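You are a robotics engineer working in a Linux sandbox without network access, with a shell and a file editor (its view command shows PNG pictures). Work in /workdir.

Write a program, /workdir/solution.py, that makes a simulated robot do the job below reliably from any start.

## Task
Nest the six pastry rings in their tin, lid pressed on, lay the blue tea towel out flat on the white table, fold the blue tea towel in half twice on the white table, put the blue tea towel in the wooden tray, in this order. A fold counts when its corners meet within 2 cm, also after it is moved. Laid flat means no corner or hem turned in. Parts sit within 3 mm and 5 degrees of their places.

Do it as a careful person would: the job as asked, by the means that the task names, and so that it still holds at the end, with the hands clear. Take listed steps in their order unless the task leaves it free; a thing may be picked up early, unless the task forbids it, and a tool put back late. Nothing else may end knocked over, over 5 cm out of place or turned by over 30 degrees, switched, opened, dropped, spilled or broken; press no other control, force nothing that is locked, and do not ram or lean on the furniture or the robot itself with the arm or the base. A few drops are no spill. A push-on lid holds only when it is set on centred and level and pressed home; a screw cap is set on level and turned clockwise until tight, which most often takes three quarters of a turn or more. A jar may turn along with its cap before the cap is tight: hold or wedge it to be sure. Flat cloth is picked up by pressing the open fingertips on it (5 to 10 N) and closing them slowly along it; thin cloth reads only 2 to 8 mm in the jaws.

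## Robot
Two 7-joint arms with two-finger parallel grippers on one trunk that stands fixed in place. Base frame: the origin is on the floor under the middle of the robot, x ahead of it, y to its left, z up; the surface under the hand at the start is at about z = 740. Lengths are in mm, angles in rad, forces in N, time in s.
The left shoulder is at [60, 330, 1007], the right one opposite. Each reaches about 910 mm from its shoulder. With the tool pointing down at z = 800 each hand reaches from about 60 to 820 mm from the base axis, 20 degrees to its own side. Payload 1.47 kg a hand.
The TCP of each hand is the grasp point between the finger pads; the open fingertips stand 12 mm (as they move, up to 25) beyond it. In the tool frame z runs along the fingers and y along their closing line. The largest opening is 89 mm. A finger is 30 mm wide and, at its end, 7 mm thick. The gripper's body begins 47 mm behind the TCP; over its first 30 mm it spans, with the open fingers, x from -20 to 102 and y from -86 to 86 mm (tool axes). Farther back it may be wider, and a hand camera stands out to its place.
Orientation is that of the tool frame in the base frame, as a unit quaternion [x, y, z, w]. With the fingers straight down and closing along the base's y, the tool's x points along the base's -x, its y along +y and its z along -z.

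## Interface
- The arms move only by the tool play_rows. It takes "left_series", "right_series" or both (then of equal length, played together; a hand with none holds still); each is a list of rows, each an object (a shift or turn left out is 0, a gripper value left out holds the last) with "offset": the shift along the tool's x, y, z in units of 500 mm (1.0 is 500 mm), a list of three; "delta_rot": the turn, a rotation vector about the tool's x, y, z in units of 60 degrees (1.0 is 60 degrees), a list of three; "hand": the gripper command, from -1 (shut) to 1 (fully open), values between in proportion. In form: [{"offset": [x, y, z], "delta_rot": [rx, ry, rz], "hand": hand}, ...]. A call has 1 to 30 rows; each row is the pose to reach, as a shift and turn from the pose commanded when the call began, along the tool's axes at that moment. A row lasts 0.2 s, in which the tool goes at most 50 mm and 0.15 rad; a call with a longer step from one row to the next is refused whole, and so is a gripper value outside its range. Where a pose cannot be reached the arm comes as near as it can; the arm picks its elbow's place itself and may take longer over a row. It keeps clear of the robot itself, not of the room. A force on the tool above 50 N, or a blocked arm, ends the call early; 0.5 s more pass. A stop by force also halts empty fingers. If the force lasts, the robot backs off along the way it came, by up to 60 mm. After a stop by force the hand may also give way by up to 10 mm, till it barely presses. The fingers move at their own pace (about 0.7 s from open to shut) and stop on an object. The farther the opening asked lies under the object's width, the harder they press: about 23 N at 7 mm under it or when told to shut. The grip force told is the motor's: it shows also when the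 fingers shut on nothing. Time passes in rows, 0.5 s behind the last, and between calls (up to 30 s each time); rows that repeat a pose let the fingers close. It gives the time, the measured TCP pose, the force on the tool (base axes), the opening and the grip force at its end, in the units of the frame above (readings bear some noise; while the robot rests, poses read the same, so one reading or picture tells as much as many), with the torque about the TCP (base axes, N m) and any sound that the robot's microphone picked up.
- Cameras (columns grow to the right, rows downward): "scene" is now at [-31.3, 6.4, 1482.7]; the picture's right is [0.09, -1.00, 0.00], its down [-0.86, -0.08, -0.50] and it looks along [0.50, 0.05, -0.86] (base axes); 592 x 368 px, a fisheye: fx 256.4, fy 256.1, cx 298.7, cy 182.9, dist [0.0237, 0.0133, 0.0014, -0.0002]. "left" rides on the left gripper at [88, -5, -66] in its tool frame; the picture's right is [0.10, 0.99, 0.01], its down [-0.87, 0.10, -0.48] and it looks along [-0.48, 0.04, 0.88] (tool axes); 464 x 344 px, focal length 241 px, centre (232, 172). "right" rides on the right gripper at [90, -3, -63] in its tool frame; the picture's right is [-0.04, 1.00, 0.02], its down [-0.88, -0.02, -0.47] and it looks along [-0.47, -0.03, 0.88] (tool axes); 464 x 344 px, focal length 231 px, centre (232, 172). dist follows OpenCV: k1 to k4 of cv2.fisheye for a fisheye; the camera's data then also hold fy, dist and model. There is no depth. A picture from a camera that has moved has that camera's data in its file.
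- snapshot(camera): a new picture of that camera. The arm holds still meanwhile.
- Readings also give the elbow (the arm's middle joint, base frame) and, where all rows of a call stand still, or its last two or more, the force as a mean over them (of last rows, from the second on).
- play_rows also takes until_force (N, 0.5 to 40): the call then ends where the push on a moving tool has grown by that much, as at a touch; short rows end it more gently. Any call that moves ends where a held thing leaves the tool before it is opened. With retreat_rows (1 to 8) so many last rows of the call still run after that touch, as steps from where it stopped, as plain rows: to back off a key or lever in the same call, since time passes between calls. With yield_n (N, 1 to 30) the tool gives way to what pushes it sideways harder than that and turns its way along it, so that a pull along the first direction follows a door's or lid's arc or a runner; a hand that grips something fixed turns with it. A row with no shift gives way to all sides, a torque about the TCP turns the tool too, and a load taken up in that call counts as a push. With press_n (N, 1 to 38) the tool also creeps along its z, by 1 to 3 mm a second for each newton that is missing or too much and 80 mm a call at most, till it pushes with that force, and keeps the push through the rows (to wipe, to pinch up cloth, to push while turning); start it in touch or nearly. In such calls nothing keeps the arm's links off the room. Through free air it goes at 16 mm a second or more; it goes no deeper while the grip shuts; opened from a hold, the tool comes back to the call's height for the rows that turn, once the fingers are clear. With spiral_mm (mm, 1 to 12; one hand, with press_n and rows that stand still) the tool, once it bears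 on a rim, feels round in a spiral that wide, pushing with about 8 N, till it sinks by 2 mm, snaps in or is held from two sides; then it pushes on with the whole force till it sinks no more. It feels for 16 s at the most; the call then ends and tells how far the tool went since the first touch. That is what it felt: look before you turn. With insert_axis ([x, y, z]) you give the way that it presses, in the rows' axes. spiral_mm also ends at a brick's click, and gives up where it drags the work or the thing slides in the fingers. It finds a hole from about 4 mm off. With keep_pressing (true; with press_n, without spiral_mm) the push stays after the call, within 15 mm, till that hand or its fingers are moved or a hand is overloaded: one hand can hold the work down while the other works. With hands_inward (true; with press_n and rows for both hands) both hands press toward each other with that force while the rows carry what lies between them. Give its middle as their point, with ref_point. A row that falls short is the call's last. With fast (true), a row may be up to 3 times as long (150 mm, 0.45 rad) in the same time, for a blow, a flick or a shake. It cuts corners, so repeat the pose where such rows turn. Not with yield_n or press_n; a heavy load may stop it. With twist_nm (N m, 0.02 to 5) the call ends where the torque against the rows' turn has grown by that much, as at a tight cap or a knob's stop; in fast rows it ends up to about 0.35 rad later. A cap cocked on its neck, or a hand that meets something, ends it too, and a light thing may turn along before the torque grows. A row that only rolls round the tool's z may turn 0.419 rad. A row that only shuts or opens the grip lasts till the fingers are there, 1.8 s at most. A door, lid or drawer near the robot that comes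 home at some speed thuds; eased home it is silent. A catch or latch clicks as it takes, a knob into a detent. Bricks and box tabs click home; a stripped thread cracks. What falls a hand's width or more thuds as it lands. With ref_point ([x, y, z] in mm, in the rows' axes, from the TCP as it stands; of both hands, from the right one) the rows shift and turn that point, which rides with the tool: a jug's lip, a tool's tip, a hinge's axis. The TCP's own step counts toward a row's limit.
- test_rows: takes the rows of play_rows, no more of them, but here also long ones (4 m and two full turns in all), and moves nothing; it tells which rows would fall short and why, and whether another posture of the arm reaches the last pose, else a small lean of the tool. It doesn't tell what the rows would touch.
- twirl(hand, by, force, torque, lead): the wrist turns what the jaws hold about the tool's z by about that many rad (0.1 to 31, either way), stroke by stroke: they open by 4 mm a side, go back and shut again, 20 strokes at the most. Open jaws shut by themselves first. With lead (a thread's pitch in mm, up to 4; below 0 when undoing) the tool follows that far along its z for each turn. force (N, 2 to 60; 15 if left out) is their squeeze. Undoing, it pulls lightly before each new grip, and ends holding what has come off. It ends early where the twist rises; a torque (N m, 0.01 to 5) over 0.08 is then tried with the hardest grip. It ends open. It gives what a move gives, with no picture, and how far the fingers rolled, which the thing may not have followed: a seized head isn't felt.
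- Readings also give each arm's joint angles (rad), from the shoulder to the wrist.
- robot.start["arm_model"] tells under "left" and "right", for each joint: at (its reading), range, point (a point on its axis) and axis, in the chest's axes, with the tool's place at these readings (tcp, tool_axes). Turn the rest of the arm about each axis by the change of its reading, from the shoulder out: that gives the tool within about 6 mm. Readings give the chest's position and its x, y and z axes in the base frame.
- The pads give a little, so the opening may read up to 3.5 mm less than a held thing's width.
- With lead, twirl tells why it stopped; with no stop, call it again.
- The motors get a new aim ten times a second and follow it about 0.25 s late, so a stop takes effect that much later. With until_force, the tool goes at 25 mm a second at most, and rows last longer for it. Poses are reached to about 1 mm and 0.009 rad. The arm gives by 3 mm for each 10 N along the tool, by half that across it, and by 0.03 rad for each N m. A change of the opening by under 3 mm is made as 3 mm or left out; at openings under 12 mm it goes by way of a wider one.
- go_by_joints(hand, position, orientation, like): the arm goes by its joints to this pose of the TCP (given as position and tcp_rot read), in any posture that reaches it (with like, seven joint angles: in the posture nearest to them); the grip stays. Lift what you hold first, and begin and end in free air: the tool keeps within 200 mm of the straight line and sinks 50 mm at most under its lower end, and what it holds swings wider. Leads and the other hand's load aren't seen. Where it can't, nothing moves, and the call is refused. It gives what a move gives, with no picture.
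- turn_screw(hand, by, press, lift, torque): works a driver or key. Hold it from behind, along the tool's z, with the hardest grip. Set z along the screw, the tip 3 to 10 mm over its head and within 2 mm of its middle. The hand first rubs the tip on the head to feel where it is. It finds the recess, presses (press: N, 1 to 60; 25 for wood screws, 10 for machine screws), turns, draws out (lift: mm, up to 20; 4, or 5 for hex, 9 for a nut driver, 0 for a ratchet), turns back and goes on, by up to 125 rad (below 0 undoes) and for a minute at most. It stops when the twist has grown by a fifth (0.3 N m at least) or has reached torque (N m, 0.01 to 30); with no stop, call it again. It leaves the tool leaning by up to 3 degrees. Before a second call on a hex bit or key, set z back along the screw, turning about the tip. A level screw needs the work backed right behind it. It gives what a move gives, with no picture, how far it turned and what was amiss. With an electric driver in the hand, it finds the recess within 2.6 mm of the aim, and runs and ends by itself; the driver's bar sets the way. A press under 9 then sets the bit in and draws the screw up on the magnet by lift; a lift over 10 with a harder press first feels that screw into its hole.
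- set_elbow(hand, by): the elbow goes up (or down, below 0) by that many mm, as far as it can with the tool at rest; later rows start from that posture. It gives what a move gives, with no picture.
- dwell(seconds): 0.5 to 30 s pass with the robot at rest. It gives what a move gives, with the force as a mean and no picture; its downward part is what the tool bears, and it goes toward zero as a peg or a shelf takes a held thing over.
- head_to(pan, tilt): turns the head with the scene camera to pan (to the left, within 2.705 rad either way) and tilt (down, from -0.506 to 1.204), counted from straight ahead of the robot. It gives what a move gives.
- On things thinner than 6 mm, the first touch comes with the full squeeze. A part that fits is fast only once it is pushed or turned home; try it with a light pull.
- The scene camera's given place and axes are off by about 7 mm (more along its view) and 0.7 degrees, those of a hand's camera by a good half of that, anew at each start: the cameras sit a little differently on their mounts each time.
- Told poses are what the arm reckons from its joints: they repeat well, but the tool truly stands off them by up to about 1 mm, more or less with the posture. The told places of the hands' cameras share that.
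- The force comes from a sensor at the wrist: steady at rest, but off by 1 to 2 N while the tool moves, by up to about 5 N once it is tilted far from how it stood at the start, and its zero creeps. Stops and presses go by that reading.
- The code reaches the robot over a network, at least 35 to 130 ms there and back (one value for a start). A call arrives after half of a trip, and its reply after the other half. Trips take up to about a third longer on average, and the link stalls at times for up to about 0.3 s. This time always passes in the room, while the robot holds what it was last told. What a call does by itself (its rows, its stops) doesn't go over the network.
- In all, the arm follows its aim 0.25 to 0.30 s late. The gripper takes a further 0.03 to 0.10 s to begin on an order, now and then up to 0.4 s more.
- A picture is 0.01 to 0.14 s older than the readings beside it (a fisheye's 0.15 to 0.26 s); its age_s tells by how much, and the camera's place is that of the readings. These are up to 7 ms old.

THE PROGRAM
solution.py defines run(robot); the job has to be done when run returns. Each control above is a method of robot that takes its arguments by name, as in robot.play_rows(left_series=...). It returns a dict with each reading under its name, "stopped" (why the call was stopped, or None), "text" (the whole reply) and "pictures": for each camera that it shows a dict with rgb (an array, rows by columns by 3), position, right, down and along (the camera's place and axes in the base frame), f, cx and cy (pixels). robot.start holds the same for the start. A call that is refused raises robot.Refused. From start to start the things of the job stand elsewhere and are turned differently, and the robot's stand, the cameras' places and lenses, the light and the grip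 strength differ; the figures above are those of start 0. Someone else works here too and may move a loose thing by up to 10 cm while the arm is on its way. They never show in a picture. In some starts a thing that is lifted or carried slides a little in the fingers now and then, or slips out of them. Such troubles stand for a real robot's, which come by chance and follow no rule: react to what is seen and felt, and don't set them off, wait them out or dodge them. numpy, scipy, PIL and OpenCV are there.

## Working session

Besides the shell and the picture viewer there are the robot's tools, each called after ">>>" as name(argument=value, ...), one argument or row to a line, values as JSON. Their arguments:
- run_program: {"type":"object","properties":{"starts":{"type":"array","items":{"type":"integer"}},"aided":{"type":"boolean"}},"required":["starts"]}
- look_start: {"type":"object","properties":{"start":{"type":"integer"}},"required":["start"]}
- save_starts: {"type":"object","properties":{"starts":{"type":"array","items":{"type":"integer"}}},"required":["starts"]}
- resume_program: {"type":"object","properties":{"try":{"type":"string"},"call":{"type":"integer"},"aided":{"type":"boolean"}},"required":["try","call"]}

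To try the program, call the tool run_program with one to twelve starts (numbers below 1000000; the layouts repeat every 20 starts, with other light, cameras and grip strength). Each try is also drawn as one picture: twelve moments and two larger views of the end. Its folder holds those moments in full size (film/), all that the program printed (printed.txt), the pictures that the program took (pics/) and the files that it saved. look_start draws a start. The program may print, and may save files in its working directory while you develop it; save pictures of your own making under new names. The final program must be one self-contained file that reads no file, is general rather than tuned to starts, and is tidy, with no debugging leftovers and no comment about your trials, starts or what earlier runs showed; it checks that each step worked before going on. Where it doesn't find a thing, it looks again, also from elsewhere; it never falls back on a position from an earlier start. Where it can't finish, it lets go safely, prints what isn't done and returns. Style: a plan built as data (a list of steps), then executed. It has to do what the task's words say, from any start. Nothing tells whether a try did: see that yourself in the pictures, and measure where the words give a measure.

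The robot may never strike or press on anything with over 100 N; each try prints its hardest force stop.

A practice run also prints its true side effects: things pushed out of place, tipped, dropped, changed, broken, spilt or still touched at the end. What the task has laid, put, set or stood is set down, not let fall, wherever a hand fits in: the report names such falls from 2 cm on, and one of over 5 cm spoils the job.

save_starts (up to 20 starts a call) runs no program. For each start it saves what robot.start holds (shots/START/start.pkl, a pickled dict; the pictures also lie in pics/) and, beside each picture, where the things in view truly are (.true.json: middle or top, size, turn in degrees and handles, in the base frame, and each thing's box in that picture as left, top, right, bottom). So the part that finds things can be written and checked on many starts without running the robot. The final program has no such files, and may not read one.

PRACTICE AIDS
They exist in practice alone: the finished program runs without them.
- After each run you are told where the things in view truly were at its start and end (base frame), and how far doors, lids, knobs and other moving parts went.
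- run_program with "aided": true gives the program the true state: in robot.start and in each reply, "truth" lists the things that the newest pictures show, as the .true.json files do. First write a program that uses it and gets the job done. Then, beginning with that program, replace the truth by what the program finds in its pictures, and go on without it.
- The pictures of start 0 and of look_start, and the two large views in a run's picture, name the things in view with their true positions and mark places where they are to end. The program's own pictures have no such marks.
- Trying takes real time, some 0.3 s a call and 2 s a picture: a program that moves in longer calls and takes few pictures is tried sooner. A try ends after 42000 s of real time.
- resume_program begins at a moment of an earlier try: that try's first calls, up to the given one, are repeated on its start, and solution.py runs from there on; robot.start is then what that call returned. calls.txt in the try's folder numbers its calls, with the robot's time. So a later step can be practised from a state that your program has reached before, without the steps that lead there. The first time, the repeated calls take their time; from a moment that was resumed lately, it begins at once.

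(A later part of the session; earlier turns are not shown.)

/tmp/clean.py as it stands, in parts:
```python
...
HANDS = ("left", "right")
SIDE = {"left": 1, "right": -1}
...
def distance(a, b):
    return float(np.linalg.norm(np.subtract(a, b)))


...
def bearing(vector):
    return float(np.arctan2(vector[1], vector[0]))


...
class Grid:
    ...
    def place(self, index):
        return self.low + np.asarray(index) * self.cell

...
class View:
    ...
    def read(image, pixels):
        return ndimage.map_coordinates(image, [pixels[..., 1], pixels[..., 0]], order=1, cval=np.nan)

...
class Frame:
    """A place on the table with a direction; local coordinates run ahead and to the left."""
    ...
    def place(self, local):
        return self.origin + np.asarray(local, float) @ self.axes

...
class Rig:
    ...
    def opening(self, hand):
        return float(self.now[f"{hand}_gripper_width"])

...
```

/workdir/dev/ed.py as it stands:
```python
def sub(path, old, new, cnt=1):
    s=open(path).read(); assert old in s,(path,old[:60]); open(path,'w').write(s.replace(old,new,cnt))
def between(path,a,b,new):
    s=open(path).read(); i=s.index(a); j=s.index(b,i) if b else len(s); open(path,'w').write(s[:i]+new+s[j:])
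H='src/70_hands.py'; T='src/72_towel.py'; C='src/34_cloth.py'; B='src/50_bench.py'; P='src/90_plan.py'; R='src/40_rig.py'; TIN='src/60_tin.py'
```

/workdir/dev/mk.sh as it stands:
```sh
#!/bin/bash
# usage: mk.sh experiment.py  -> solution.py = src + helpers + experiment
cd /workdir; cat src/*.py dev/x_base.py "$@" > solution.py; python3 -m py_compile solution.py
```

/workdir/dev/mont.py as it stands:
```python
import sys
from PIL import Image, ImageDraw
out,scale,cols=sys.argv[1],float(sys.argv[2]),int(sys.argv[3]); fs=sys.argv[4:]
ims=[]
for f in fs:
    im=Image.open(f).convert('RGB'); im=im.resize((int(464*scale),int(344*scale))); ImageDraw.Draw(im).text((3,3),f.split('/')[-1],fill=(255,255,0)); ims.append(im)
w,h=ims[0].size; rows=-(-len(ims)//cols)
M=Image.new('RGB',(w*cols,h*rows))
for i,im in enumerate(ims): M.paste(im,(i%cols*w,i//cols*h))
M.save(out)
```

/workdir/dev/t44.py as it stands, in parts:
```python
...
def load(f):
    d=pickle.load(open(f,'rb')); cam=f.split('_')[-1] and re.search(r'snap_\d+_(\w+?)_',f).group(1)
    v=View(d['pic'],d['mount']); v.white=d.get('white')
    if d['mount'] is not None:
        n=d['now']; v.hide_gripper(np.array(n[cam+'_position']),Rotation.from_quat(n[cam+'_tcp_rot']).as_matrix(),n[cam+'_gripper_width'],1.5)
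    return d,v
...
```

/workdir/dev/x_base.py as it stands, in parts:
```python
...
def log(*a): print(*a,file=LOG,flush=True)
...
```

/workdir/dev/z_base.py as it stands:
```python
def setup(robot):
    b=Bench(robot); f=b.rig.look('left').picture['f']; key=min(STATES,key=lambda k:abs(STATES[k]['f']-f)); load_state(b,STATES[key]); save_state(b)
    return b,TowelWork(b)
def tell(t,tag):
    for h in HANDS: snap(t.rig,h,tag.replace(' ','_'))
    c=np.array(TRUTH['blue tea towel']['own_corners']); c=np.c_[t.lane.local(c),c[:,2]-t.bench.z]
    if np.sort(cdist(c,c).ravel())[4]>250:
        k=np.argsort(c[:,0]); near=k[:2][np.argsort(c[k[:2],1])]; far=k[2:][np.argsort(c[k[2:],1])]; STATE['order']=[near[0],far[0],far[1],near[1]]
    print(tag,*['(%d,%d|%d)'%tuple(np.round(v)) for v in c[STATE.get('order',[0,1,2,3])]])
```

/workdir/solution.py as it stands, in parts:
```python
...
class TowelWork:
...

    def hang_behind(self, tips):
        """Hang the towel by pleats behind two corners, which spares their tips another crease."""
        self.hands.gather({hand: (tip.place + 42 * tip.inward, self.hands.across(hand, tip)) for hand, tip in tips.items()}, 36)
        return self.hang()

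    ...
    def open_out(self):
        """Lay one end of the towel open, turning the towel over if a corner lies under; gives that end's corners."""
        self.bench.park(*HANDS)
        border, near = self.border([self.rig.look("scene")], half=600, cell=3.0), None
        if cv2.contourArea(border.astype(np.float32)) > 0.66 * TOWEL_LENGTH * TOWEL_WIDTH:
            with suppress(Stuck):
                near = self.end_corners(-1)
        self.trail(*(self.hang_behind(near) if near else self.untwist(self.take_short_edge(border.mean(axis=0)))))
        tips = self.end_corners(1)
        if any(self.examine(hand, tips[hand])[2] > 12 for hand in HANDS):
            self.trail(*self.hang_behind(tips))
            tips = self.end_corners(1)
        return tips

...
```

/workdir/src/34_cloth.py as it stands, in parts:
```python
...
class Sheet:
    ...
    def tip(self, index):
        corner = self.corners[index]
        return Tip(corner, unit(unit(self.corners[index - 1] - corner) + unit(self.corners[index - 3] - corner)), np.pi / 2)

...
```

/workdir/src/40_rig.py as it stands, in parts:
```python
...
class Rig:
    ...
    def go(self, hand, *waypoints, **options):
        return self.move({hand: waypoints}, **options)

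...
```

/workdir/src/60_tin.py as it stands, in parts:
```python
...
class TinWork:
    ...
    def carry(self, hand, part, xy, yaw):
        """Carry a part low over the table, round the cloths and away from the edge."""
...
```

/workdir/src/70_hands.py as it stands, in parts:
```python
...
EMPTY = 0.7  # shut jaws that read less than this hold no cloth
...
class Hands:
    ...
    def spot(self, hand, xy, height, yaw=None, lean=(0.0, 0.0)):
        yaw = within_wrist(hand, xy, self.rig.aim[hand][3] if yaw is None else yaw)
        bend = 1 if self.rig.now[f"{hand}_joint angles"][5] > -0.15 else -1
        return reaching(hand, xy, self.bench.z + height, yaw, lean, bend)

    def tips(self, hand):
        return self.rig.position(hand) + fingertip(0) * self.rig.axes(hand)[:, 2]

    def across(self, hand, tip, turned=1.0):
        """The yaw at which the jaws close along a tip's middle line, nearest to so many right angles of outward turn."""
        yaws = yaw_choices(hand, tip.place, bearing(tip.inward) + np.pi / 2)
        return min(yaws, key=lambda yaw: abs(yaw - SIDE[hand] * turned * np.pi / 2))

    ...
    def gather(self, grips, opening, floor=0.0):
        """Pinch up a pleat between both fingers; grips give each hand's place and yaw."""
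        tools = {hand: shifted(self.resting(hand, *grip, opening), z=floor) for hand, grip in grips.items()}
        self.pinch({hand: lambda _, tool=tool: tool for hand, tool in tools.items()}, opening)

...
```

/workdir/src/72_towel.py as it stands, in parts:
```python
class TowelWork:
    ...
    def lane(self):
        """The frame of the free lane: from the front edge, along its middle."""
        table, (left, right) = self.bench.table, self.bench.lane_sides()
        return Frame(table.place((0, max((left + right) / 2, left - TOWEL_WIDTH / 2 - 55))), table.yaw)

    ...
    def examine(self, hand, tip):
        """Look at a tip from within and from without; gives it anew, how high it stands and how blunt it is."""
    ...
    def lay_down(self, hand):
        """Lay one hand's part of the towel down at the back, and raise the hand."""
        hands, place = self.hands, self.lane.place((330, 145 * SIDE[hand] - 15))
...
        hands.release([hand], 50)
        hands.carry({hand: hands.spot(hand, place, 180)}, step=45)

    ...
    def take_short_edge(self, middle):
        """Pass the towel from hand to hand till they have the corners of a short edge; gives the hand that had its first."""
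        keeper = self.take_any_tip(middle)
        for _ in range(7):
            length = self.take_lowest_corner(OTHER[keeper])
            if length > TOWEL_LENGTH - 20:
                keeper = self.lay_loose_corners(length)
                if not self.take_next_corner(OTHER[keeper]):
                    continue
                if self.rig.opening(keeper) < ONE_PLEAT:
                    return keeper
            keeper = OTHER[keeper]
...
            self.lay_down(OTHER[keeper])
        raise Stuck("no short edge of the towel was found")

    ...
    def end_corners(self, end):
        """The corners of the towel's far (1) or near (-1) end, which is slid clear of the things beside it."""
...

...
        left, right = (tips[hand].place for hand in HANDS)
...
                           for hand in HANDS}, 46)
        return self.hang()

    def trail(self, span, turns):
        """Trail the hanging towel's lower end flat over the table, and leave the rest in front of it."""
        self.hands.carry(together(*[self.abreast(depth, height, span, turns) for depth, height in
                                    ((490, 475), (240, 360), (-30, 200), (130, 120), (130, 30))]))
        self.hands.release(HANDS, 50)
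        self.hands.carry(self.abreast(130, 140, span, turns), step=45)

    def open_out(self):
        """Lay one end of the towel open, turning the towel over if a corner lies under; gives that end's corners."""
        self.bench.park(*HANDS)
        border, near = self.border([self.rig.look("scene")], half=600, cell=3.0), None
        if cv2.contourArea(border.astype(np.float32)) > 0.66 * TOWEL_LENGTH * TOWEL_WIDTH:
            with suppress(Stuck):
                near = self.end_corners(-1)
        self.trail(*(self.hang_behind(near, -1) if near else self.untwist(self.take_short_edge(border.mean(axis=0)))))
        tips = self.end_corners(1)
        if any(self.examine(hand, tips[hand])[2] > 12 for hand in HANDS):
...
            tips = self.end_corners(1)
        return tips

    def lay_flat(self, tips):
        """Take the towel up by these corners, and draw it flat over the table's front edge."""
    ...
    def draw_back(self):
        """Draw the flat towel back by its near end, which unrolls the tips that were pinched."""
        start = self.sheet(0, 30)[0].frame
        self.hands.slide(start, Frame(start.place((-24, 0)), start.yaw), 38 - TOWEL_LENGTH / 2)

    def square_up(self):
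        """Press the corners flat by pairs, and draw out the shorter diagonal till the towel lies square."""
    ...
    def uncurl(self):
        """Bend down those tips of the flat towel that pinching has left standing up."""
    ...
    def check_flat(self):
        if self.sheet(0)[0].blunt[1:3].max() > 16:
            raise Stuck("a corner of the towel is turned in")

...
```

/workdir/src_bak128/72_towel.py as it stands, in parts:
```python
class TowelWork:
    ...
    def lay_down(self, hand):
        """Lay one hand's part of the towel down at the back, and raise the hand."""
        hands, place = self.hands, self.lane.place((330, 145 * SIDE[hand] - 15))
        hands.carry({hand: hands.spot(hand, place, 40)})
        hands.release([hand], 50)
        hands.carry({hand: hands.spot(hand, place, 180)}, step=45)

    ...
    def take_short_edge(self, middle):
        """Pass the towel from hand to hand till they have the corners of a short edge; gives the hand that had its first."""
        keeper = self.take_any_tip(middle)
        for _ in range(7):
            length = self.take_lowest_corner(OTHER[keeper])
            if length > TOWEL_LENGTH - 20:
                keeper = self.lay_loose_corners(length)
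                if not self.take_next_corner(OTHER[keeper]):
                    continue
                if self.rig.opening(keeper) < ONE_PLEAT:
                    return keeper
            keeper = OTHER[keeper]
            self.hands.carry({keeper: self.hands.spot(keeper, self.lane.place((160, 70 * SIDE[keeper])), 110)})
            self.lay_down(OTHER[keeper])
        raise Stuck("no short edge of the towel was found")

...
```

```bash
cd /workdir && python - <<'E'
exec(open('dev/ed.py').read())
p='src/72_towel.py'
sub(p,'''    def hang_behind(self, tips):
        """Hang the towel by pleats behind two corners, which spares their tips another crease."""
        self.hands.gather({hand: (tip.place + 42 * tip.inward, self.hands.across(hand, tip)) for hand, tip in tips.items()}, 36)
''','''    def hang_behind(self, tips, end):
        """Hang the towel by pleats behind the corners of its far (1) or near (-1) end, which spares their tips a crease."""
        left, right = (tips[hand].place for hand in HANDS)
        edge, span = Frame((left + right) / 2, bearing(left - right) - np.pi / 2), max(distance(left, right) - 32, 265)
        self.hands.gather({hand: (edge.place((-55 * end, SIDE[hand] * span / 2)), edge.yaw + SIDE[hand] * np.pi / 2)
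                           for hand in HANDS}, 46)
''')
sub(p,"self.hang_behind(near) if","self.hang_behind(near, -1) if")
sub(p,"self.trail(*self.hang_behind(tips))","self.trail(*self.hang_behind(tips, 1))")
sub(p,'''        hands.carry({hand: hands.spot(hand, place, 40)})
''','''        self.rig.go(hand, hands.spot(hand, place, 40), step=30)
''')
sub(p,'''            self.hands.carry({keeper: self.hands.spot(keeper, self.lane.place((160, 70 * SIDE[keeper])), 110)})
''','''            self.rig.go(keeper, self.hands.spot(keeper, self.lane.place((160, 70 * SIDE[keeper])), 110), step=30)
''')
E
sed -n 1,142p src/40_rig.py | sed -n 40,142p; for s in 304 307; do grep "^STATE" runs/133_start$s/log.txt | cut -c1-120; done; grep -n "f" dev/mkstates* 2>/dev/null | head -3
```

```text
            reply = getattr(self.robot, control)(**arguments)
        except self.robot.Refused as refusal:
            raise Stuck(f"the robot refused: {refusal}") from refusal
        if "left_position" in reply:
            self.now = reply
        return reply

    def look(self, camera):
        picture = self.call("snapshot", camera=camera)["pictures"][camera]
        view = View(picture, self.mount.get(camera))
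        view.white = self.white.get(camera)
        if camera in self.mount:
            view.hide_gripper(self.position(camera), self.axes(camera), self.opening(camera), 1.5)
        return view

    def rows(self, hand, path, opening):
        """Rows for these poses; the opening is one for all of them, or a run that ends with the last."""
        origin, axes = self.aim[hand][:3], tool_axes(self.aim[hand])
        rows = [{"offset": ((tool[:3] - origin) @ axes / 500).tolist(),
                 "delta_rot": (turn_vector(axes.T @ tool_axes(tool)) * 3 / np.pi).tolist()}
                for tool in path]
        if opening is not None:
            for row, width in zip(rows, np.pad(np.atleast_1d(opening), (len(rows), 0), "edge")[-len(rows):]):
                row["hand"] = float(np.clip(2 * width / OPEN - 1, -1, 1))
        return rows

    def paths(self, goals, step, hold=0):
        """Rows' poses through each hand's waypoints, at most `step` apart and in time with each other."""
        corners = np.array([np.vstack([self.aim[hand], goals[hand]]) for hand in goals])
        legs = []
        for start, end in zip(np.moveaxis(corners, 1, 0), np.moveaxis(corners, 1, 0)[1:]):
            way = np.linalg.norm((end - start).reshape(-1, 2, 3), axis=-1) / [step, 0.12]
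            legs.extend(np.linspace(start, end, max(int(np.ceil(way.max() - 1e-6)), 1) + 1)[1:])
        return dict(zip(goals, np.moveaxis(np.array(legs + legs[-1:] * hold), 1, 0)))

    def move(self, goals, step=45.0, hold=0, opening=None, **options):
        """Take the hands through their waypoints; True unless they were stopped or fell well short."""
        paths, relaxed = self.paths(goals, step, hold), False
        for _ in range(12):
            series = {f"{hand}_series": self.rows(hand, path, opening)[:30] for hand, path in paths.items()}
            reply = self.call("play_rows", **series, **options)
            early = reply["stopped"] or "out of reach" in reply["text"]
            misses = np.max([self.off(hand, path[:30]) for hand, path in paths.items()], axis=0)
            last = misses.argmin() if early else len(misses) - 1
            for hand, path in paths.items():
                self.aim[hand] = path[last].copy()
                self.follow(hand, 0.0 if early else 2.5)
            short = early and misses[last] > 12
            if reply["stopped"] or (short and relaxed):
                break
            if short:
                self.relax(HANDS, 0.0)
                relaxed = True
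            rest = {hand: path[last if short else last + 1:] for hand, path in paths.items()}
            if not any(map(len, rest.values())):
                return True
            paths = self.paths(rest, step)
        return False

    def off(self, hand, tools):
        """How far the hand is from each of these poses; a turn counts as the way of a point 100 mm out."""
        gaps = tools - self.measured(hand)
        return np.linalg.norm(np.hstack([gaps[:, :3], 100 * wrap(gaps[:, 3:])]), axis=1)

    def follow(self, hand, slack):
        """Rows count from the commanded pose: where the tool is not there, count from the tool."""
        measured = self.measured(hand)
        for part, limit in ((slice(0, 3), slack), (slice(3, 6), 0.02)):
            if distance(measured[part], self.aim[hand][part]) > limit:
                self.aim[hand][part] = measured[part]

    def relax(self, hands, drift=60.0):
        """Unwind arms that are free to swing, and raise elbows that have drifted aside."""
        for hand in hands:
            joints, tool = self.now[f"{hand}_joint angles"], self.measured(hand)
            free = self.opening(hand) > OPEN / 2 and tool[2] > ROUGH_TABLE_Z + 100
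            if free and (abs(joints[2]) > 0.45 or abs(joints[4]) > 1.0):
                outward = SIDE[hand] * bearing(wrist_from(hand, tool))
                easy = [-outward, -0.4, 0.0, joints[3], 0.0, 1.3, float(SIDE[hand] * tool[3] - outward - np.pi)]
                with suppress(Stuck):
                    self.call("go_by_joints", hand=hand, position=self.now[f"{hand}_position"],
                              orientation=self.now[f"{hand}_tcp_rot"], like=easy)
                    self.follow(hand, 0.0)
        self.raise_elbows(hands, drift)

    def raise_elbows(self, hands, drift=60.0):
        """Elbows that have sunk to a side get in the way of the trunk and of the other arm."""
        for hand in hands:
            aside = heading(bearing(wrist_from(hand, self.aim[hand])) + np.pi / 2)
            if abs((self.now[f"{hand}_elbow"][:2] - SHOULDER[hand]) @ aside) > drift:
                with suppress(Stuck):
                    self.call("set_elbow", hand=hand, by=200)

    def go(self, hand, *waypoints, **options):
        return self.move({hand: waypoints}, **options)

    def shift(self, hands, xy=(0.0, 0.0), z=0.0, **options):
        return self.move({hand: shifted(self.aim[hand], xy, z) for hand in hands}, **options)

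    def grip(self, hands, opening):
        self.shift(hands, opening=opening)


STATE 132 {'z': 737.7413601349979, 'table': ([342.0, 0.0], -0.004363323129985824), 'tray': ([615.9873411378916, -308.037
STATE 145 {'z': 742.3413601349979, 'table': ([364.0, 0.0], 0.07853981633974483), 'tray': ([556.8787301197708, -333.21561
```

```bash
cd /workdir && python - <<'E'
exec(open('dev/ed.py').read())
p='src/72_towel.py'
sub(p,'''        self.rig.go(hand, hands.spot(hand, place, 40), step=30)
''','''        if self.rig.opening(hand) > EMPTY:
            hands.carry({hand: hands.spot(hand, place, 40)})
''')
import json,glob
S={}
for d in sorted(glob.glob('runs/133_start*')):
    l=[x for x in open(d+'/log.txt') if x.startswith('STATE')]
    s=eval(l[0].split(' ',2)[2]); s['f']=json.load(open(d+'/pics/000_left.json'))['f'] if 'f' in json.load(open(d+'/pics/000_left.json')) else None
    S[int(d[-3:])]=s
print({k:v['f'] for k,v in S.items()})
open('dev/states133.py','w').write('STATES='+repr(S)+'\n')
E
cat > dev/z_flip.py <<'E'
def run(robot):
    b,t=setup(robot)
    try:
        tips=t.end_corners(1)
        t.trail(*t.hang_behind(tips,1)); tips=t.end_corners(1); tell(t,'flipped')
        print([np.round(t.examine(h,tips[h])[1:]) for h in HANDS])
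        t.lay_flat(tips); t.draw_back(); tell(t,'laid'); t.square_up(); tell(t,'squared'); t.uncurl(); t.check_flat(); tell(t,'end')
    except Stuck as e: print('STUCK',e); tell(t,'stuck')
E
bash dev/mk.sh dev/y_base.py dev/states133.py dev/z_base.py dev/z_flip.py; grep -n "snap" runs/133_start304/calls.txt | sed -n 76,82p
```

```text
{213: 262.2, 214: 243.5, 217: 220.2, 219: 209.1, 304: 248.9, 305: 229.8, 306: 217.0, 307: 237.7, 308: 224.8, 309: 238.2, 310: 210.7, 311: 232.1}
289:289 514.1 s snapshot
291:291 515.9 s snapshot
293:293 518.6 s snapshot
295:295 520.4 s snapshot
304:304 544.3 s snapshot
305:305 544.4 s snapshot
309:309 550.4 s snapshot
```

>>> resume_program(
  try="133_start304",
  call=295,
  aided=true,
)

```text
start 304: the program ran to its end; ended at 671 s after 95 calls; force stops 0; side effects: none; picture: runs/134_start304/film.png
truly, at the start (base frame, mm): smallest pastry ring middle [433.0, 131.0, 753.0], turned 57.0 degrees; very small pastry ring middle [453.0, 231.0, 753.0], turned -110.0 degrees; small pastry ring middle [384.0, -211.0, 753.0], turned -138.0 degrees; medium pastry ring middle [517.0, 230.0, 753.0], turned -77.0 degrees; large pastry ring middle [420.0, 67.0, 753.0], turned 156.0 degrees; largest pastry ring middle [406.0, 329.0, 753.0], turned -69.0 degrees; tin lid middle [409.0, -110.0, 752.0], turned -90.0 degrees; blue tea towel middle [626.0, -13.0, 763.0], its own corners [[722.0, 89.0, 754.0], [734.0, 17.0, 739.0], [530.0, -90.0, 739.0], [664.0, -1.0, 781.0]], 18% lying open; white table top [688.0, 357.0, 738.0], turned -90.0 degrees; linen tray top [621.0, -318.0, 744.0], turned -83.0 degrees; ring tin middle [588.0, 267.0, 757.0], turned -73.0 degrees; wooden tray middle [621.0, -318.0,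 753.0], turned -83.0 degrees; green t-shirt middle [579.0, 538.0, 766.0], its own corners (two of the hem, then the upper outer ends) [[630.0, 480.0, 739.0], [542.0, 517.0, 739.0], [643.0, 597.0, 739.0], [626.0, 554.0, 774.0]], the middle of its top edge [616.0, 563.0, 767.0], 22% lying open
truly, at the end (base frame, mm): tin lid middle [590.0, 266.0, 782.0], turned -90.0 degrees; blue tea towel middle [618.0, 42.0, 739.0], its own corners [[394.0, 222.0, 739.0], [370.0, -111.0, 739.0], [843.0, -136.0, 739.0], [841.0, 172.0, 739.0]], 100% lying open; white table top [688.0, 357.0, 738.0], turned -90.0 degrees; linen tray top [621.0, -318.0, 744.0], turned -83.0 degrees; ring tin middle [590.0, 266.0, 757.0], turned -73.0 degrees; wooden tray middle [621.0, -318.0, 753.0], turned -83.0 degrees
flipped (176,198|13) (200,-106|22) (253,-180|1) (250,125|1)
[array([ 6., 55.]), array([1., 4.])]
laid (21,-145|1) (491,-169|1) (491,141|1) (36,188|1)
squared (28,-139|1) (502,-162|1) (498,146|1) (51,194|1)
STUCK the towel does not lie flat
stuck (28,-139|1) (502,-162|1) (498,146|1) (51,194|1)
```

```bash
cd /workdir && grep -E "^(STUCK|< (examine|hang_behind|trail|end_c|lay_flat|gather|uncurl|sheet))|snap" runs/134_start304/log.txt | cut -c1-250 | head -30; ls runs/134_start304/pics/*.png | head -14
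```

```text
  #1 snap 1 left
  #3 snap 2 left
  #4 snap 3 right
< end_corners (., 1) -> {left:Tip([644.9, 191.9] to-132 a1.56), right:Tip([629.9, -135.6] to121 a1.94)} TOWEL [[638, 191, 750], [632, -115, 751], [462, -158, 751], [470, 123, 750]] open 0.52
< gather (., {left:([589.3, 178.5], 1.52), right:([575.7, -117.1], -1.62)}, 46) -> None (2.30, 2.30)
< hang_behind (., {left:Tip([644.9, 191.9] to-132 a1.56), right:Tip([629.9, -135.6] to121 a1.94)}, 1) -> (300.01, (1.00, 1.00)) TOWEL [[541, 190, 1201], [543, -120, 1180], [528, -176, 855], [512, 116, 837]] open 0.07
< trail (., 300.01, (1.00, 1.00)) -> None TOWEL [[498, 191, 750], [516, -111, 759], [557, -191, 739], [569, 117, 739]] open 0.45
  #15 snap 4 left
  #16 snap 5 right
  #21 snap 6 left
  #22 snap 7 right
< end_corners (., 1) -> {left:Tip([592.1, 168.5] to-132 a1.92), right:Tip([594.4, -151.3] to130 a1.56)} TOWEL [[519, 225, 751], [542, -79, 760], [594, -153, 739], [593, 152, 739]] open 0.45
  #23 snap 8 left
  #24 snap 9 right
  #26 snap 10 left
  #28 snap 11 left
< examine (., left, Tip([592.1, 168.5] to-132 a1.92)) -> (Tip([592.4, 169.0] to-134 a2.00), 5.69, 55.19) TOWEL [[519, 225, 751], [542, -79, 760], [594, -153, 739], [593, 152, 739]] open 0.45
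  #30 snap 12 right
  #32 snap 13 right
< examine (., right, Tip([594.4, -151.3] to130 a1.56)) -> (Tip([598.1, -154.0] to131 a1.53), 0.82, 3.55) TOWEL [[519, 225, 751], [542, -79, 760], [594, -153, 739], [593, 152, 739]] open 0.45
< lay_flat (., {left:Tip([592.1, 168.5] to-132 a1.92), right:Tip([594.4, -151.3] to130 a1.56)}) -> None TOWEL [[398, 214, 739], [385, -115, 739], [853, -141, 739], [852, 168, 739]] open 0.99
  #48 snap 14 left
  #49 snap 15 right
< sheet (., 0, 30) -> (Sheet([[383, -116], [857, -136], [866, 189], [399, 213]] blunt[12, 7, 17, 4] sides[474, 326, 466, 330] flaw17.1), (., .)) TOWEL [[398, 214, 739], [385, -115, 739], [853, -141, 739], [852, 168, 739]] open 0.99
  #53 snap 16 left
  #54 snap 17 right
  #56 snap 18 left
  #57 snap 19 right
< sheet (., 0, 30) -> (Sheet([[361, -114], [835, -140], [848, 187], [380, 215]] blunt[10, 7, 18, 4] sides[474, 327, 468, 331] flaw18.0), (., .)) TOWEL [[379, 216, 739], [362, -117, 739], [832, -143, 739], [834, 167, 739]] open 1.0
  #67 snap 20 left
runs/134_start304/pics/339_right.png
runs/134_start304/pics/340_left.png
runs/134_start304/pics/342_left.png
runs/134_start304/pics/343_right.png
runs/134_start304/pics/355_left.png
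runs/134_start304/pics/356_right.png
runs/134_start304/pics/361_left.png
runs/134_start304/pics/362_right.png
runs/134_start304/pics/363_left.png
runs/134_start304/pics/364_right.png
runs/134_start304/pics/366_left.png
runs/134_start304/pics/369_left.png
runs/134_start304/pics/371_right.png
runs/134_start304/pics/373_right.png
```

```bash
cd /workdir; P=runs/134_start304/pics; ls $P/*.png | tail -8 | tr '\n' ' '; python dev/mont.py view/m.png 0.9 3 $P/343_right.png $P/363_left.png $P/366_left.png $P/369_left.png $(ls $P/*left.png | tail -1) runs/133_start304/pics/$(ls runs/133_start304/pics | grep right.png | awk -F_ '$1<=339' | tail -1)
```

```text
runs/134_start304/pics/426_left.png runs/134_start304/pics/428_left.png runs/134_start304/pics/430_left.png runs/134_start304/pics/433_left.png runs/134_start304/pics/436_left.png runs/134_start304/pics/437_right.png runs/134_start304/pics/438_left.png runs/134_start304/pics/439_right.png 
```

View /workdir/view/m.png

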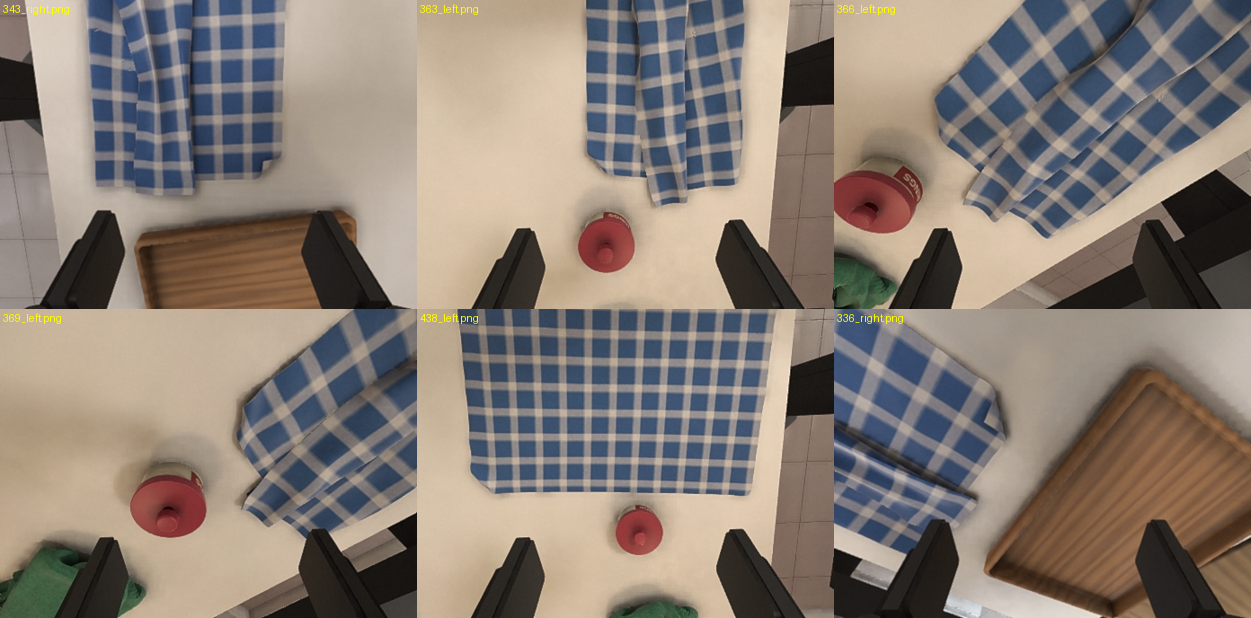

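```bash
cd /workdir && cat > dev/t95.py <<'E'
import re,sys,glob,numpy as np
from scipy.spatial.distance import pdist
for d in sorted(glob.glob('runs/%s_start*'%sys.argv[1])):
    L=open(d+'/log.txt').read().split('\n'); z=eval([x for x in L if x.startswith('STATE')][0].split(' ',2)[2])['z']
    out=[]; flat=False
    for l in L:
        if l.startswith('< square_up'): flat=True; out.append('|')
        if l.startswith('< uncurl') or l.startswith('STUCK'): flat=False
        if l.startswith('< examine') and flat:
            m=re.search(r'Tip\((\[.*?\]).*-> \(Tip\((\[.*?\]) to(\S+) a(\S+)\), (\S+?)[,)].*TOWEL (\[\[.*\]\])',l)
            p=np.array(eval(m[1])); q=np.array(eval(m[2])); c=np.array(eval(m[6])); k=np.linalg.norm(c[:,:2]-p,axis=1).argmin()
            a=np.radians(float(m[3])); out.append('%d:%.0f/%.0f(s%.0f)'%(k,float(m[5]),c[k,2]-z,(q-p)@[np.cos(a),np.sin(a)]))
    print(d[-3:],*out)
    C=[eval(x) for x in open(d+'/corners.txt')]
    s=[x for x in L if x.startswith('SETTLE')]; o=[]
    for c in C:
        if 'settle' in c[1]:
            q=np.array(c[2]); o.append('%s g%.0f h%.0f dz%.0f'%('->' if 'after' in c[1] else ' | ',pdist(q).max(),pdist(q[:,:2]).max(),np.ptp(q[:,2])))
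    print('    ',*s,*o)
E
python dev/t95.py 133
```

```text
213 | 1:1/1(s-1) 2:1/3(s-0) 3:0/1(s-5) 0:-0/1(s-4)
     SETTLE (12, 56, 34)  |  g11 h11 dz9  |  g14 h13 dz9
214 | 1:6/18(s9) 2:-0/1(s1) 3:5/8(s1) 0:-1/1(s-0)
     SETTLE (12, 44, 26)  |  g7 h5 dz6  |  g11 h10 dz6
217 | 1:-0/-0(s-5) 2:-1/-0(s-1) 3:-0/-0(s-2) 0:4/7(s-2)
     SETTLE (12, 56, 34)  |  g14 h7 dz12  |  g11 h5 dz11
219 | 1:1/2(s-5) 2:1/2(s-1) 3:3/2(s3) 0:-0/2(s-1)
     SETTLE (12, 32, 20)  |  g13 h9 dz9  |  g15 h14 dz9
304
     SETTLE (12, 32, 20)
305 | 1:-1/3(s-5) 2:-1/1(s-5) 3:1/1(s4) 0:4/6(s-0)
     SETTLE (12, 32, 20)  |  g12 h5 dz11  |  g12 h7 dz10
306 | 0:-0/1(s-1) 3:1/1(s-5) 2:4/1(s0) 1:-2/9(s0)
     SETTLE (12, 44, 26)  |  g16 h14 dz14  |  g22 h19 dz12
307 | 3:0/1(s13) 0:5/11(s-1) 1:5/13(s8) 2:0/1(s-3) | 3:0/3(s0) 0:4/9(s1) 1:2/13(s-2) 2:-0/1(s-4)
     SETTLE (12, 32, 20)  |  g23 h22 dz8  |  g22 h22 dz7
308 | 3:-1/1(s-7) 0:7/12(s-1) 1:1/1(s5) 2:3/4(s7)
     SETTLE (12, 32, 20)  |  g12 h5 dz12  |  g12 h8 dz10
309 | 1:-0/1(s-4) 2:2/3(s-5) 3:2/4(s2) 0:1/2(s-2)
     SETTLE (12, 56, 34)  |  g14 h9 dz10  |  g14 h9 dz10  |  g11 h9 dz8
310 | 1:-0/0(s4) 2:4/3(s0) 3:-0/0(s2) 0:4/6(s-4)
     SETTLE (12, 32, 20)  |  g14 h6 dz13  |  g12 h8 dz11
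311 | 1:3/1(s-8) 2:1/0(s-8) 3:0/0(s-1) 0:6/7(s-1)
     SETTLE (12, 56, 34)  |  g15 h9 dz14  |  g18 h14 dz11
```

```bash
cd /workdir && for s in 307 306 214; do echo == $s; n=$(grep -n "^STEP lay" runs/133_start$s/log.txt | tail -1 | cut -d: -f1); tail -n +$n runs/133_start$s/log.txt | grep -E "^< (end_corners|lay_flat|draw_back|sheet \(., 0|square_up)|^< scoop.*38\)" | sed 's/(\., \.)//; s/sides.*flaw[0-9.]*//; s/Tip([^)]*)//g; s/open.*//' | cut -c1-230; done; python -c "
import re
for s in (307,306,214):
    L=open('runs/133_start%d/log.txt'%s).read().split('\n'); i=max(k for k,l in enumerate(L) if l.startswith('< square_up')); print(s,[l.strip() for l in L[i:i+45] if 'snap' in l])"
```

```text
== 307
< end_corners (., 1) -> {left:, right:} TOWEL [[698, -152, 755], [656, 147, 755], [522, 209, 759], [575, -73, 745]] 
< scoop (., {left:, right:}, 1, 38) -> None (2.40, 2.00)
< lay_flat (., {left:, right:}) -> None TOWEL [[880, -109, 768], [839, 176, 756], [390, 161, 743], [422, -167, 744]] 
< sheet (., 0, 30) -> (Sheet([[420, -167], [883, -124], [857, 192], [388, 159]] blunt[6, 6, 18, 6] ), ) TOWEL [[880, -109, 768], [839, 176, 756], [390, 161, 743], [422, -167, 744]] 
< draw_back (.) -> None TOWEL [[870, -120, 751], [818, 177, 756], [368, 160, 743], [401, -169, 744]] 
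< sheet (., 0, 30) -> (Sheet([[401, -168], [867, -125], [835, 196], [363, 155]] blunt[4, 7, 18, 5] ), ) TOWEL [[870, -120, 751], [818, 177, 756], [368, 160, 743], [401, -169, 744]] 
< sheet (., 0, 16) -> (Sheet([[401, -170], [866, -125], [836, 197], [365, 154]] blunt[3, 6, 10, 4] ), ) TOWEL [[871, -121, 751], [826, 187, 755], [368, 160, 743], [400, -171, 745]] 
< sheet (., 0, 16) -> (Sheet([[400, -170], [866, -126], [841, 199], [371, 156]] blunt[5, 5, 10, 3] ), ) TOWEL [[871, -123, 751], [831, 189, 755], [372, 161, 743], [401, -171, 745]] 
< square_up (.) -> None TOWEL [[871, -123, 751], [831, 189, 755], [372, 161, 743], [401, -171, 745]] 
< sheet (., 0, 16) -> (Sheet([[401, -170], [866, -126], [842, 199], [370, 156]] blunt[4, 5, 10, 4] ), ) TOWEL [[871, -123, 751], [831, 189, 755], [372, 161, 743], [401, -171, 745]] 
< sheet (., 0) -> (Sheet([[400, -170], [866, -126], [842, 199], [371, 156]] blunt[5, 6, 10, 3] ), ) TOWEL [[871, -123, 751], [831, 189, 755], [372, 161, 743], [401, -171, 745]] 
< sheet (., 0) -> (Sheet([[400, -170], [866, -126], [841, 199], [371, 156]] blunt[5, 6, 10, 3] ), ) TOWEL [[871, -123, 751], [831, 189, 755], [372, 161, 743], [401, -171, 745]] 
== 306
< end_corners (., 1) -> {left:, right:} TOWEL [[490, -287, 781], [475, -24, 782], [627, 59, 750], [648, -269, 750]] 
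< scoop (., {left:, right:}, 1, 38) -> None (1.90, 1.90)
< lay_flat (., {left:, right:}) -> None TOWEL [[363, -263, 750], [366, 57, 758], [831, 68, 754], [826, -247, 750]] 
< sheet (., 0, 30) -> (Sheet([[358, -265], [826, -254], [836, 69], [367, 65]] blunt[10, 5, 5, 12] ), ) TOWEL [[363, -263, 750], [366, 57, 758], [831, 68, 754], [826, -247, 750]] 
< draw_back (.) -> None TOWEL [[342, -264, 750], [345, 58, 758], [811, 68, 754], [809, -251, 750]] 
< sheet (., 0, 30) -> (Sheet([[341, -265], [807, -257], [815, 70], [343, 65]] blunt[7, 4, 6, 13] ), ) TOWEL [[342, -264, 750], [345, 58, 758], [811, 68, 754], [809, -251, 750]] 
< sheet (., 0, 16) -> (Sheet([[344, -268], [812, -259], [815, 70], [344, 65]] blunt[8, 4, 6, 11] ), ) TOWEL [[346, -268, 750], [344, 59, 758], [812, 68, 750], [814, -257, 750]] 
< square_up (.) -> None TOWEL [[346, -268, 750], [344, 59, 758], [812, 68, 750], [814, -257, 750]] 
< sheet (., 0, 16) -> (Sheet([[345, -268], [812, -259], [816, 70], [344, 65]] blunt[7, 4, 6, 11] ), ) TOWEL [[346, -268, 750], [344, 59, 758], [812, 68, 750], [814, -257, 750]] 
< sheet (., 0) -> (Sheet([[345, -268], [812, -259], [815, 70], [344, 65]] blunt[7, 4, 6, 12] ), ) TOWEL [[346, -268, 750], [344, 59, 758], [812, 68, 750], [814, -257, 750]] 
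< sheet (., 0) -> (Sheet([[345, -268], [812, -259], [815, 71], [344, 65]] blunt[7, 4, 6, 11] ), ) TOWEL [[346, -268, 750], [344, 59, 758], [812, 68, 750], [814, -257, 750]] 
== 214
< end_corners (., 1) -> {left:, right:} TOWEL [[484, 54, 766], [476, -225, 756], [622, -270, 745], [634, 24, 755]] 
< scoop (., {left:, right:}, 1, 38) -> None (2.40, 2.40)
< lay_flat (., {left:, right:}) -> None TOWEL [[357, 46, 745], [372, -266, 758], [817, -262, 747], [821, 27, 756]] 
< sheet (., 0, 30) -> (Sheet([[355, -285], [821, -279], [828, 37], [355, 51]] blunt[16, 12, 7, 10] ), ) TOWEL [[357, 46, 745], [372, -266, 758], [817, -262, 747], [821, 27, 756]] 
< draw_back (.) -> None TOWEL [[335, 46, 745], [354, -264, 756], [805, -264, 745], [802, 39, 755]] 
< sheet (., 0, 30) -> (Sheet([[341, -285], [808, -277], [807, 48], [335, 47]] blunt[15, 13, 7, 7] ), ) TOWEL [[335, 46, 745], [354, -264, 756], [805, -264, 745], [802, 39, 755]] 
< sheet (., 0, 16) -> (Sheet([[340, -285], [808, -278], [811, 48], [336, 48]] blunt[14, 9, 5, 8] ), ) TOWEL [[336, 46, 745], [348, -272, 762], [807, -275, 745], [807, 42, 752]] 
< square_up (.) -> None TOWEL [[336, 46, 745], [348, -272, 762], [807, -275, 745], [807, 42, 752]] 
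< sheet (., 0, 16) -> (Sheet([[340, -285], [807, -278], [808, 48], [336, 48]] blunt[14, 9, 4, 8] ), ) TOWEL [[336, 46, 745], [348, -272, 762], [807, -275, 745], [807, 42, 752]] 
< sheet (., 0) -> (Sheet([[340, -286], [808, -278], [808, 49], [336, 46]] blunt[14, 9, 4, 7] ), ) TOWEL [[336, 46, 745], [348, -272, 762], [807, -275, 745], [807, 42, 752]] 
< sheet (., 0) -> (Sheet([[340, -286], [808, -278], [808, 48], [336, 47]] blunt[13, 8, 4, 8] ), ) TOWEL [[336, 46, 745], [348, -272, 762], [807, -275, 745], [807, 42, 752]] 
307 ['#1008 snap 245 left', '#1009 snap 246 right', '#1011 snap 247 right', '#1013 snap 248 right', '#1015 snap 249 right', '#1017 snap 250 right', '#1019 snap 251 left', '#1021 snap 252 left', '#1023 snap 253 left', '#1025 snap 254 left', '#1026 snap 255 left', '#1027 snap 256 right', '#1029 snap 257 left', '#1030 snap 258 right', '#1032 snap 259 left', '#1033 snap 260 right']
306 ['#308 snap 75 left', '#309 snap 76 right', '#311 snap 77 right', '#313 snap 78 right', '#315 snap 79 right', '#317 snap 80 right', '#319 snap 81 left', '#321 snap 82 left', '#323 snap 83 left', '#325 snap 84 left', '#326 snap 85 left', '#327 snap 86 right', '#330 snap 87 left', '#331 snap 88 right', '#333 snap 89 left', '#334 snap 90 right']
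214 ['#368 snap 93 left', '#369 snap 94 right', '#371 snap 95 right', '#373 snap 96 right', '#375 snap 97 right', '#377 snap 98 right', '#379 snap 99 left', '#381 snap 100 left', '#383 snap 101 left', '#385 snap 102 left', '#386 snap 103 left', '#387 snap 104 right', '#389 snap 105 left', '#390 snap 106 right', '#392 snap 107 left', '#393 snap 108 right']
```

```bash
cd /workdir && cat dev/pm.py | head -20; sed -n 1,60p src/34_cloth.py; sed -n 1,50p src/20_view.py
```

```text
import sys, cv2, numpy as np, pickle
# usage: pm.py out scale cols pkl-files...
out,sc,cols=sys.argv[1],float(sys.argv[2]),int(sys.argv[3])
ims=[]
for f in sys.argv[4:]:
    im=pickle.load(open(f,'rb'))['pic']['rgb'][:,:,::-1]; im=cv2.resize(im,None,fx=sc,fy=sc,interpolation=cv2.INTER_CUBIC if sc>1 else cv2.INTER_AREA)
    cv2.putText(im,f.split('/')[-1][5:-4],(4,14),0,0.45,(0,255,255),1); ims.append(im)
H=max(i.shape[0] for i in ims);W=max(i.shape[1] for i in ims)
ims=[cv2.copyMakeBorder(i,0,H-i.shape[0],0,W-i.shape[1],0) for i in ims]
while len(ims)%cols: ims.append(np.zeros_like(ims[0]))
cv2.imwrite(out,np.vstack([np.hstack(ims[j:j+cols]) for j in range(0,len(ims),cols)]))
# ---------------------------------------------------------------- the towel in pictures


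@dataclass
class Tip:
    """A place where the towel's outline comes to a point."""
    place: np.ndarray
    inward: np.ndarray
    angle: float

    @property
    def square(self):
        return abs(self.angle - np.pi / 2) < 0.4


@dataclass
class Sheet:
    """A four-sided outline: its corners, counter-clockwise from the near right one, how blunt they are, and its worst flaw."""
    corners: np.ndarray
    blunt: np.ndarray
    flaw: float

    @property
    def sides(self):
        return np.linalg.norm(self.corners - np.roll(self.corners, -1, axis=0), axis=1)

    @property
    def frame(self):
        return Frame(self.corners.mean(axis=0), bearing([-1, 1, 1, -1] @ self.corners))

    def tip(self, index):
        corner = self.corners[index]
        return Tip(corner, unit(unit(self.corners[index - 1] - corner) + unit(self.corners[index - 3] - corner)), np.pi / 2)

    def measures(self, length, width, slack):
        """Whether it is a clean rectangle of this length ahead and this width across."""
        return self.flaw < slack + 5 and np.abs(self.sides - [length, width] * 2).max() < slack


def grown(mask, by, grid):
    return ndimage.distance_transform_edt(~mask) * grid.cell <= by


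def dye_map(views, points):
    """How blue these points look in the nearest pictures, and which of them any picture shows."""
    dye, seen = 0.0, 0.0
    for view in views:
        red, blue = view.tints()
        values, in_view = view.sample(points, (blue - red) * (blue > -0.12) * (view.rgb[..., 0] < 240))
        weight = in_view / np.linalg.norm(points - view.position, axis=-1) ** 8
        dye, seen = dye + values * weight, seen + weight
    return dye / (seen + 1e-60), seen > 0


def blue_squares(dye, grid):
    """The largest group of the towel's squares."""
    squares = dye > max(0.3, 0.55 * np.percentile(dye, 99.8))
    squares = ndimage.binary_opening(squares, iterations=int(np.ceil(1.4 / grid.cell)))
    return squares & largest_patch(grown(squares, 15, grid))

# ---------------------------------------------------------------- pictures


class View:
    """A picture with its camera; `error` is the mount's shift and turn in the camera's axes."""

    def __init__(self, picture, error=None):
        self.picture = picture
        self.rgb = picture["rgb"].astype(np.float32)
        self.usable = np.ones(self.rgb.shape[:2], np.float32)
        self.white = None
        self.correct(np.zeros(6) if error is None else error)

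    def correct(self, error):
        told = np.array([self.picture[axis] for axis in ("right", "down", "along")], float)
        self.position = np.asarray(self.picture["position"], float) + error[:3] @ told
        self.axes = turn(error[3:]) @ told

    def project(self, points):
        picture = self.picture
        x, y, z = np.moveaxis((points - self.position) @ self.axes.T, -1, 0)
        if picture.get("model") == "fisheye":
            off_axis = np.hypot(x, y) + 1e-9
            angle = np.arctan2(off_axis, z)
            scale = angle * np.polyval([*picture["dist"][::-1], 1.0], angle ** 2) / off_axis
        else:
            scale = 1.0 / np.maximum(z, 1.0)
        return np.stack([picture["cx"] + picture["f"] * scale * x,
                         picture["cy"] + picture.get("fy", picture["f"]) * scale * y], axis=-1)

    def sample(self, points, image=None):
        """Colours at a two-dimensional array of points, and which of them are in plain view."""
        pixels = self.project(points).astype(np.float32)
        values = cv2.remap(self.rgb if image is None else image, pixels, None, cv2.INTER_CUBIC,
                           borderMode=cv2.BORDER_REPLICATE)
        return values, cv2.remap(self.usable, pixels, None, cv2.INTER_LINEAR) > 0.99

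    def tints(self):
        """Images of redness and blueness against green, both zero for the table's own colour."""
        white = table_white(self) if self.white is None else self.white
        logs = np.log(cv2.GaussianBlur(self.rgb, (0, 0), 0.7) / white + 0.08).astype(np.float32)
        return logs[..., 0] - logs[..., 1], logs[..., 2] - logs[..., 1]

    def hide_gripper(self, tcp, axes, opening, margin):
        inner, tip = opening / 2, fingertip(opening)
        boxes = [((-15, 15), (inner, inner + 8), (-40, tip)),
                 ((-16, 16), (inner, inner + 13), (-40, tip - 11)),
                 ((-20, 20), (inner, inner + 36), (-70, tip - 50)),
                 ((-20, 22), (0, 86), (-70, -44))]
        for xs, ys, zs in boxes:
```

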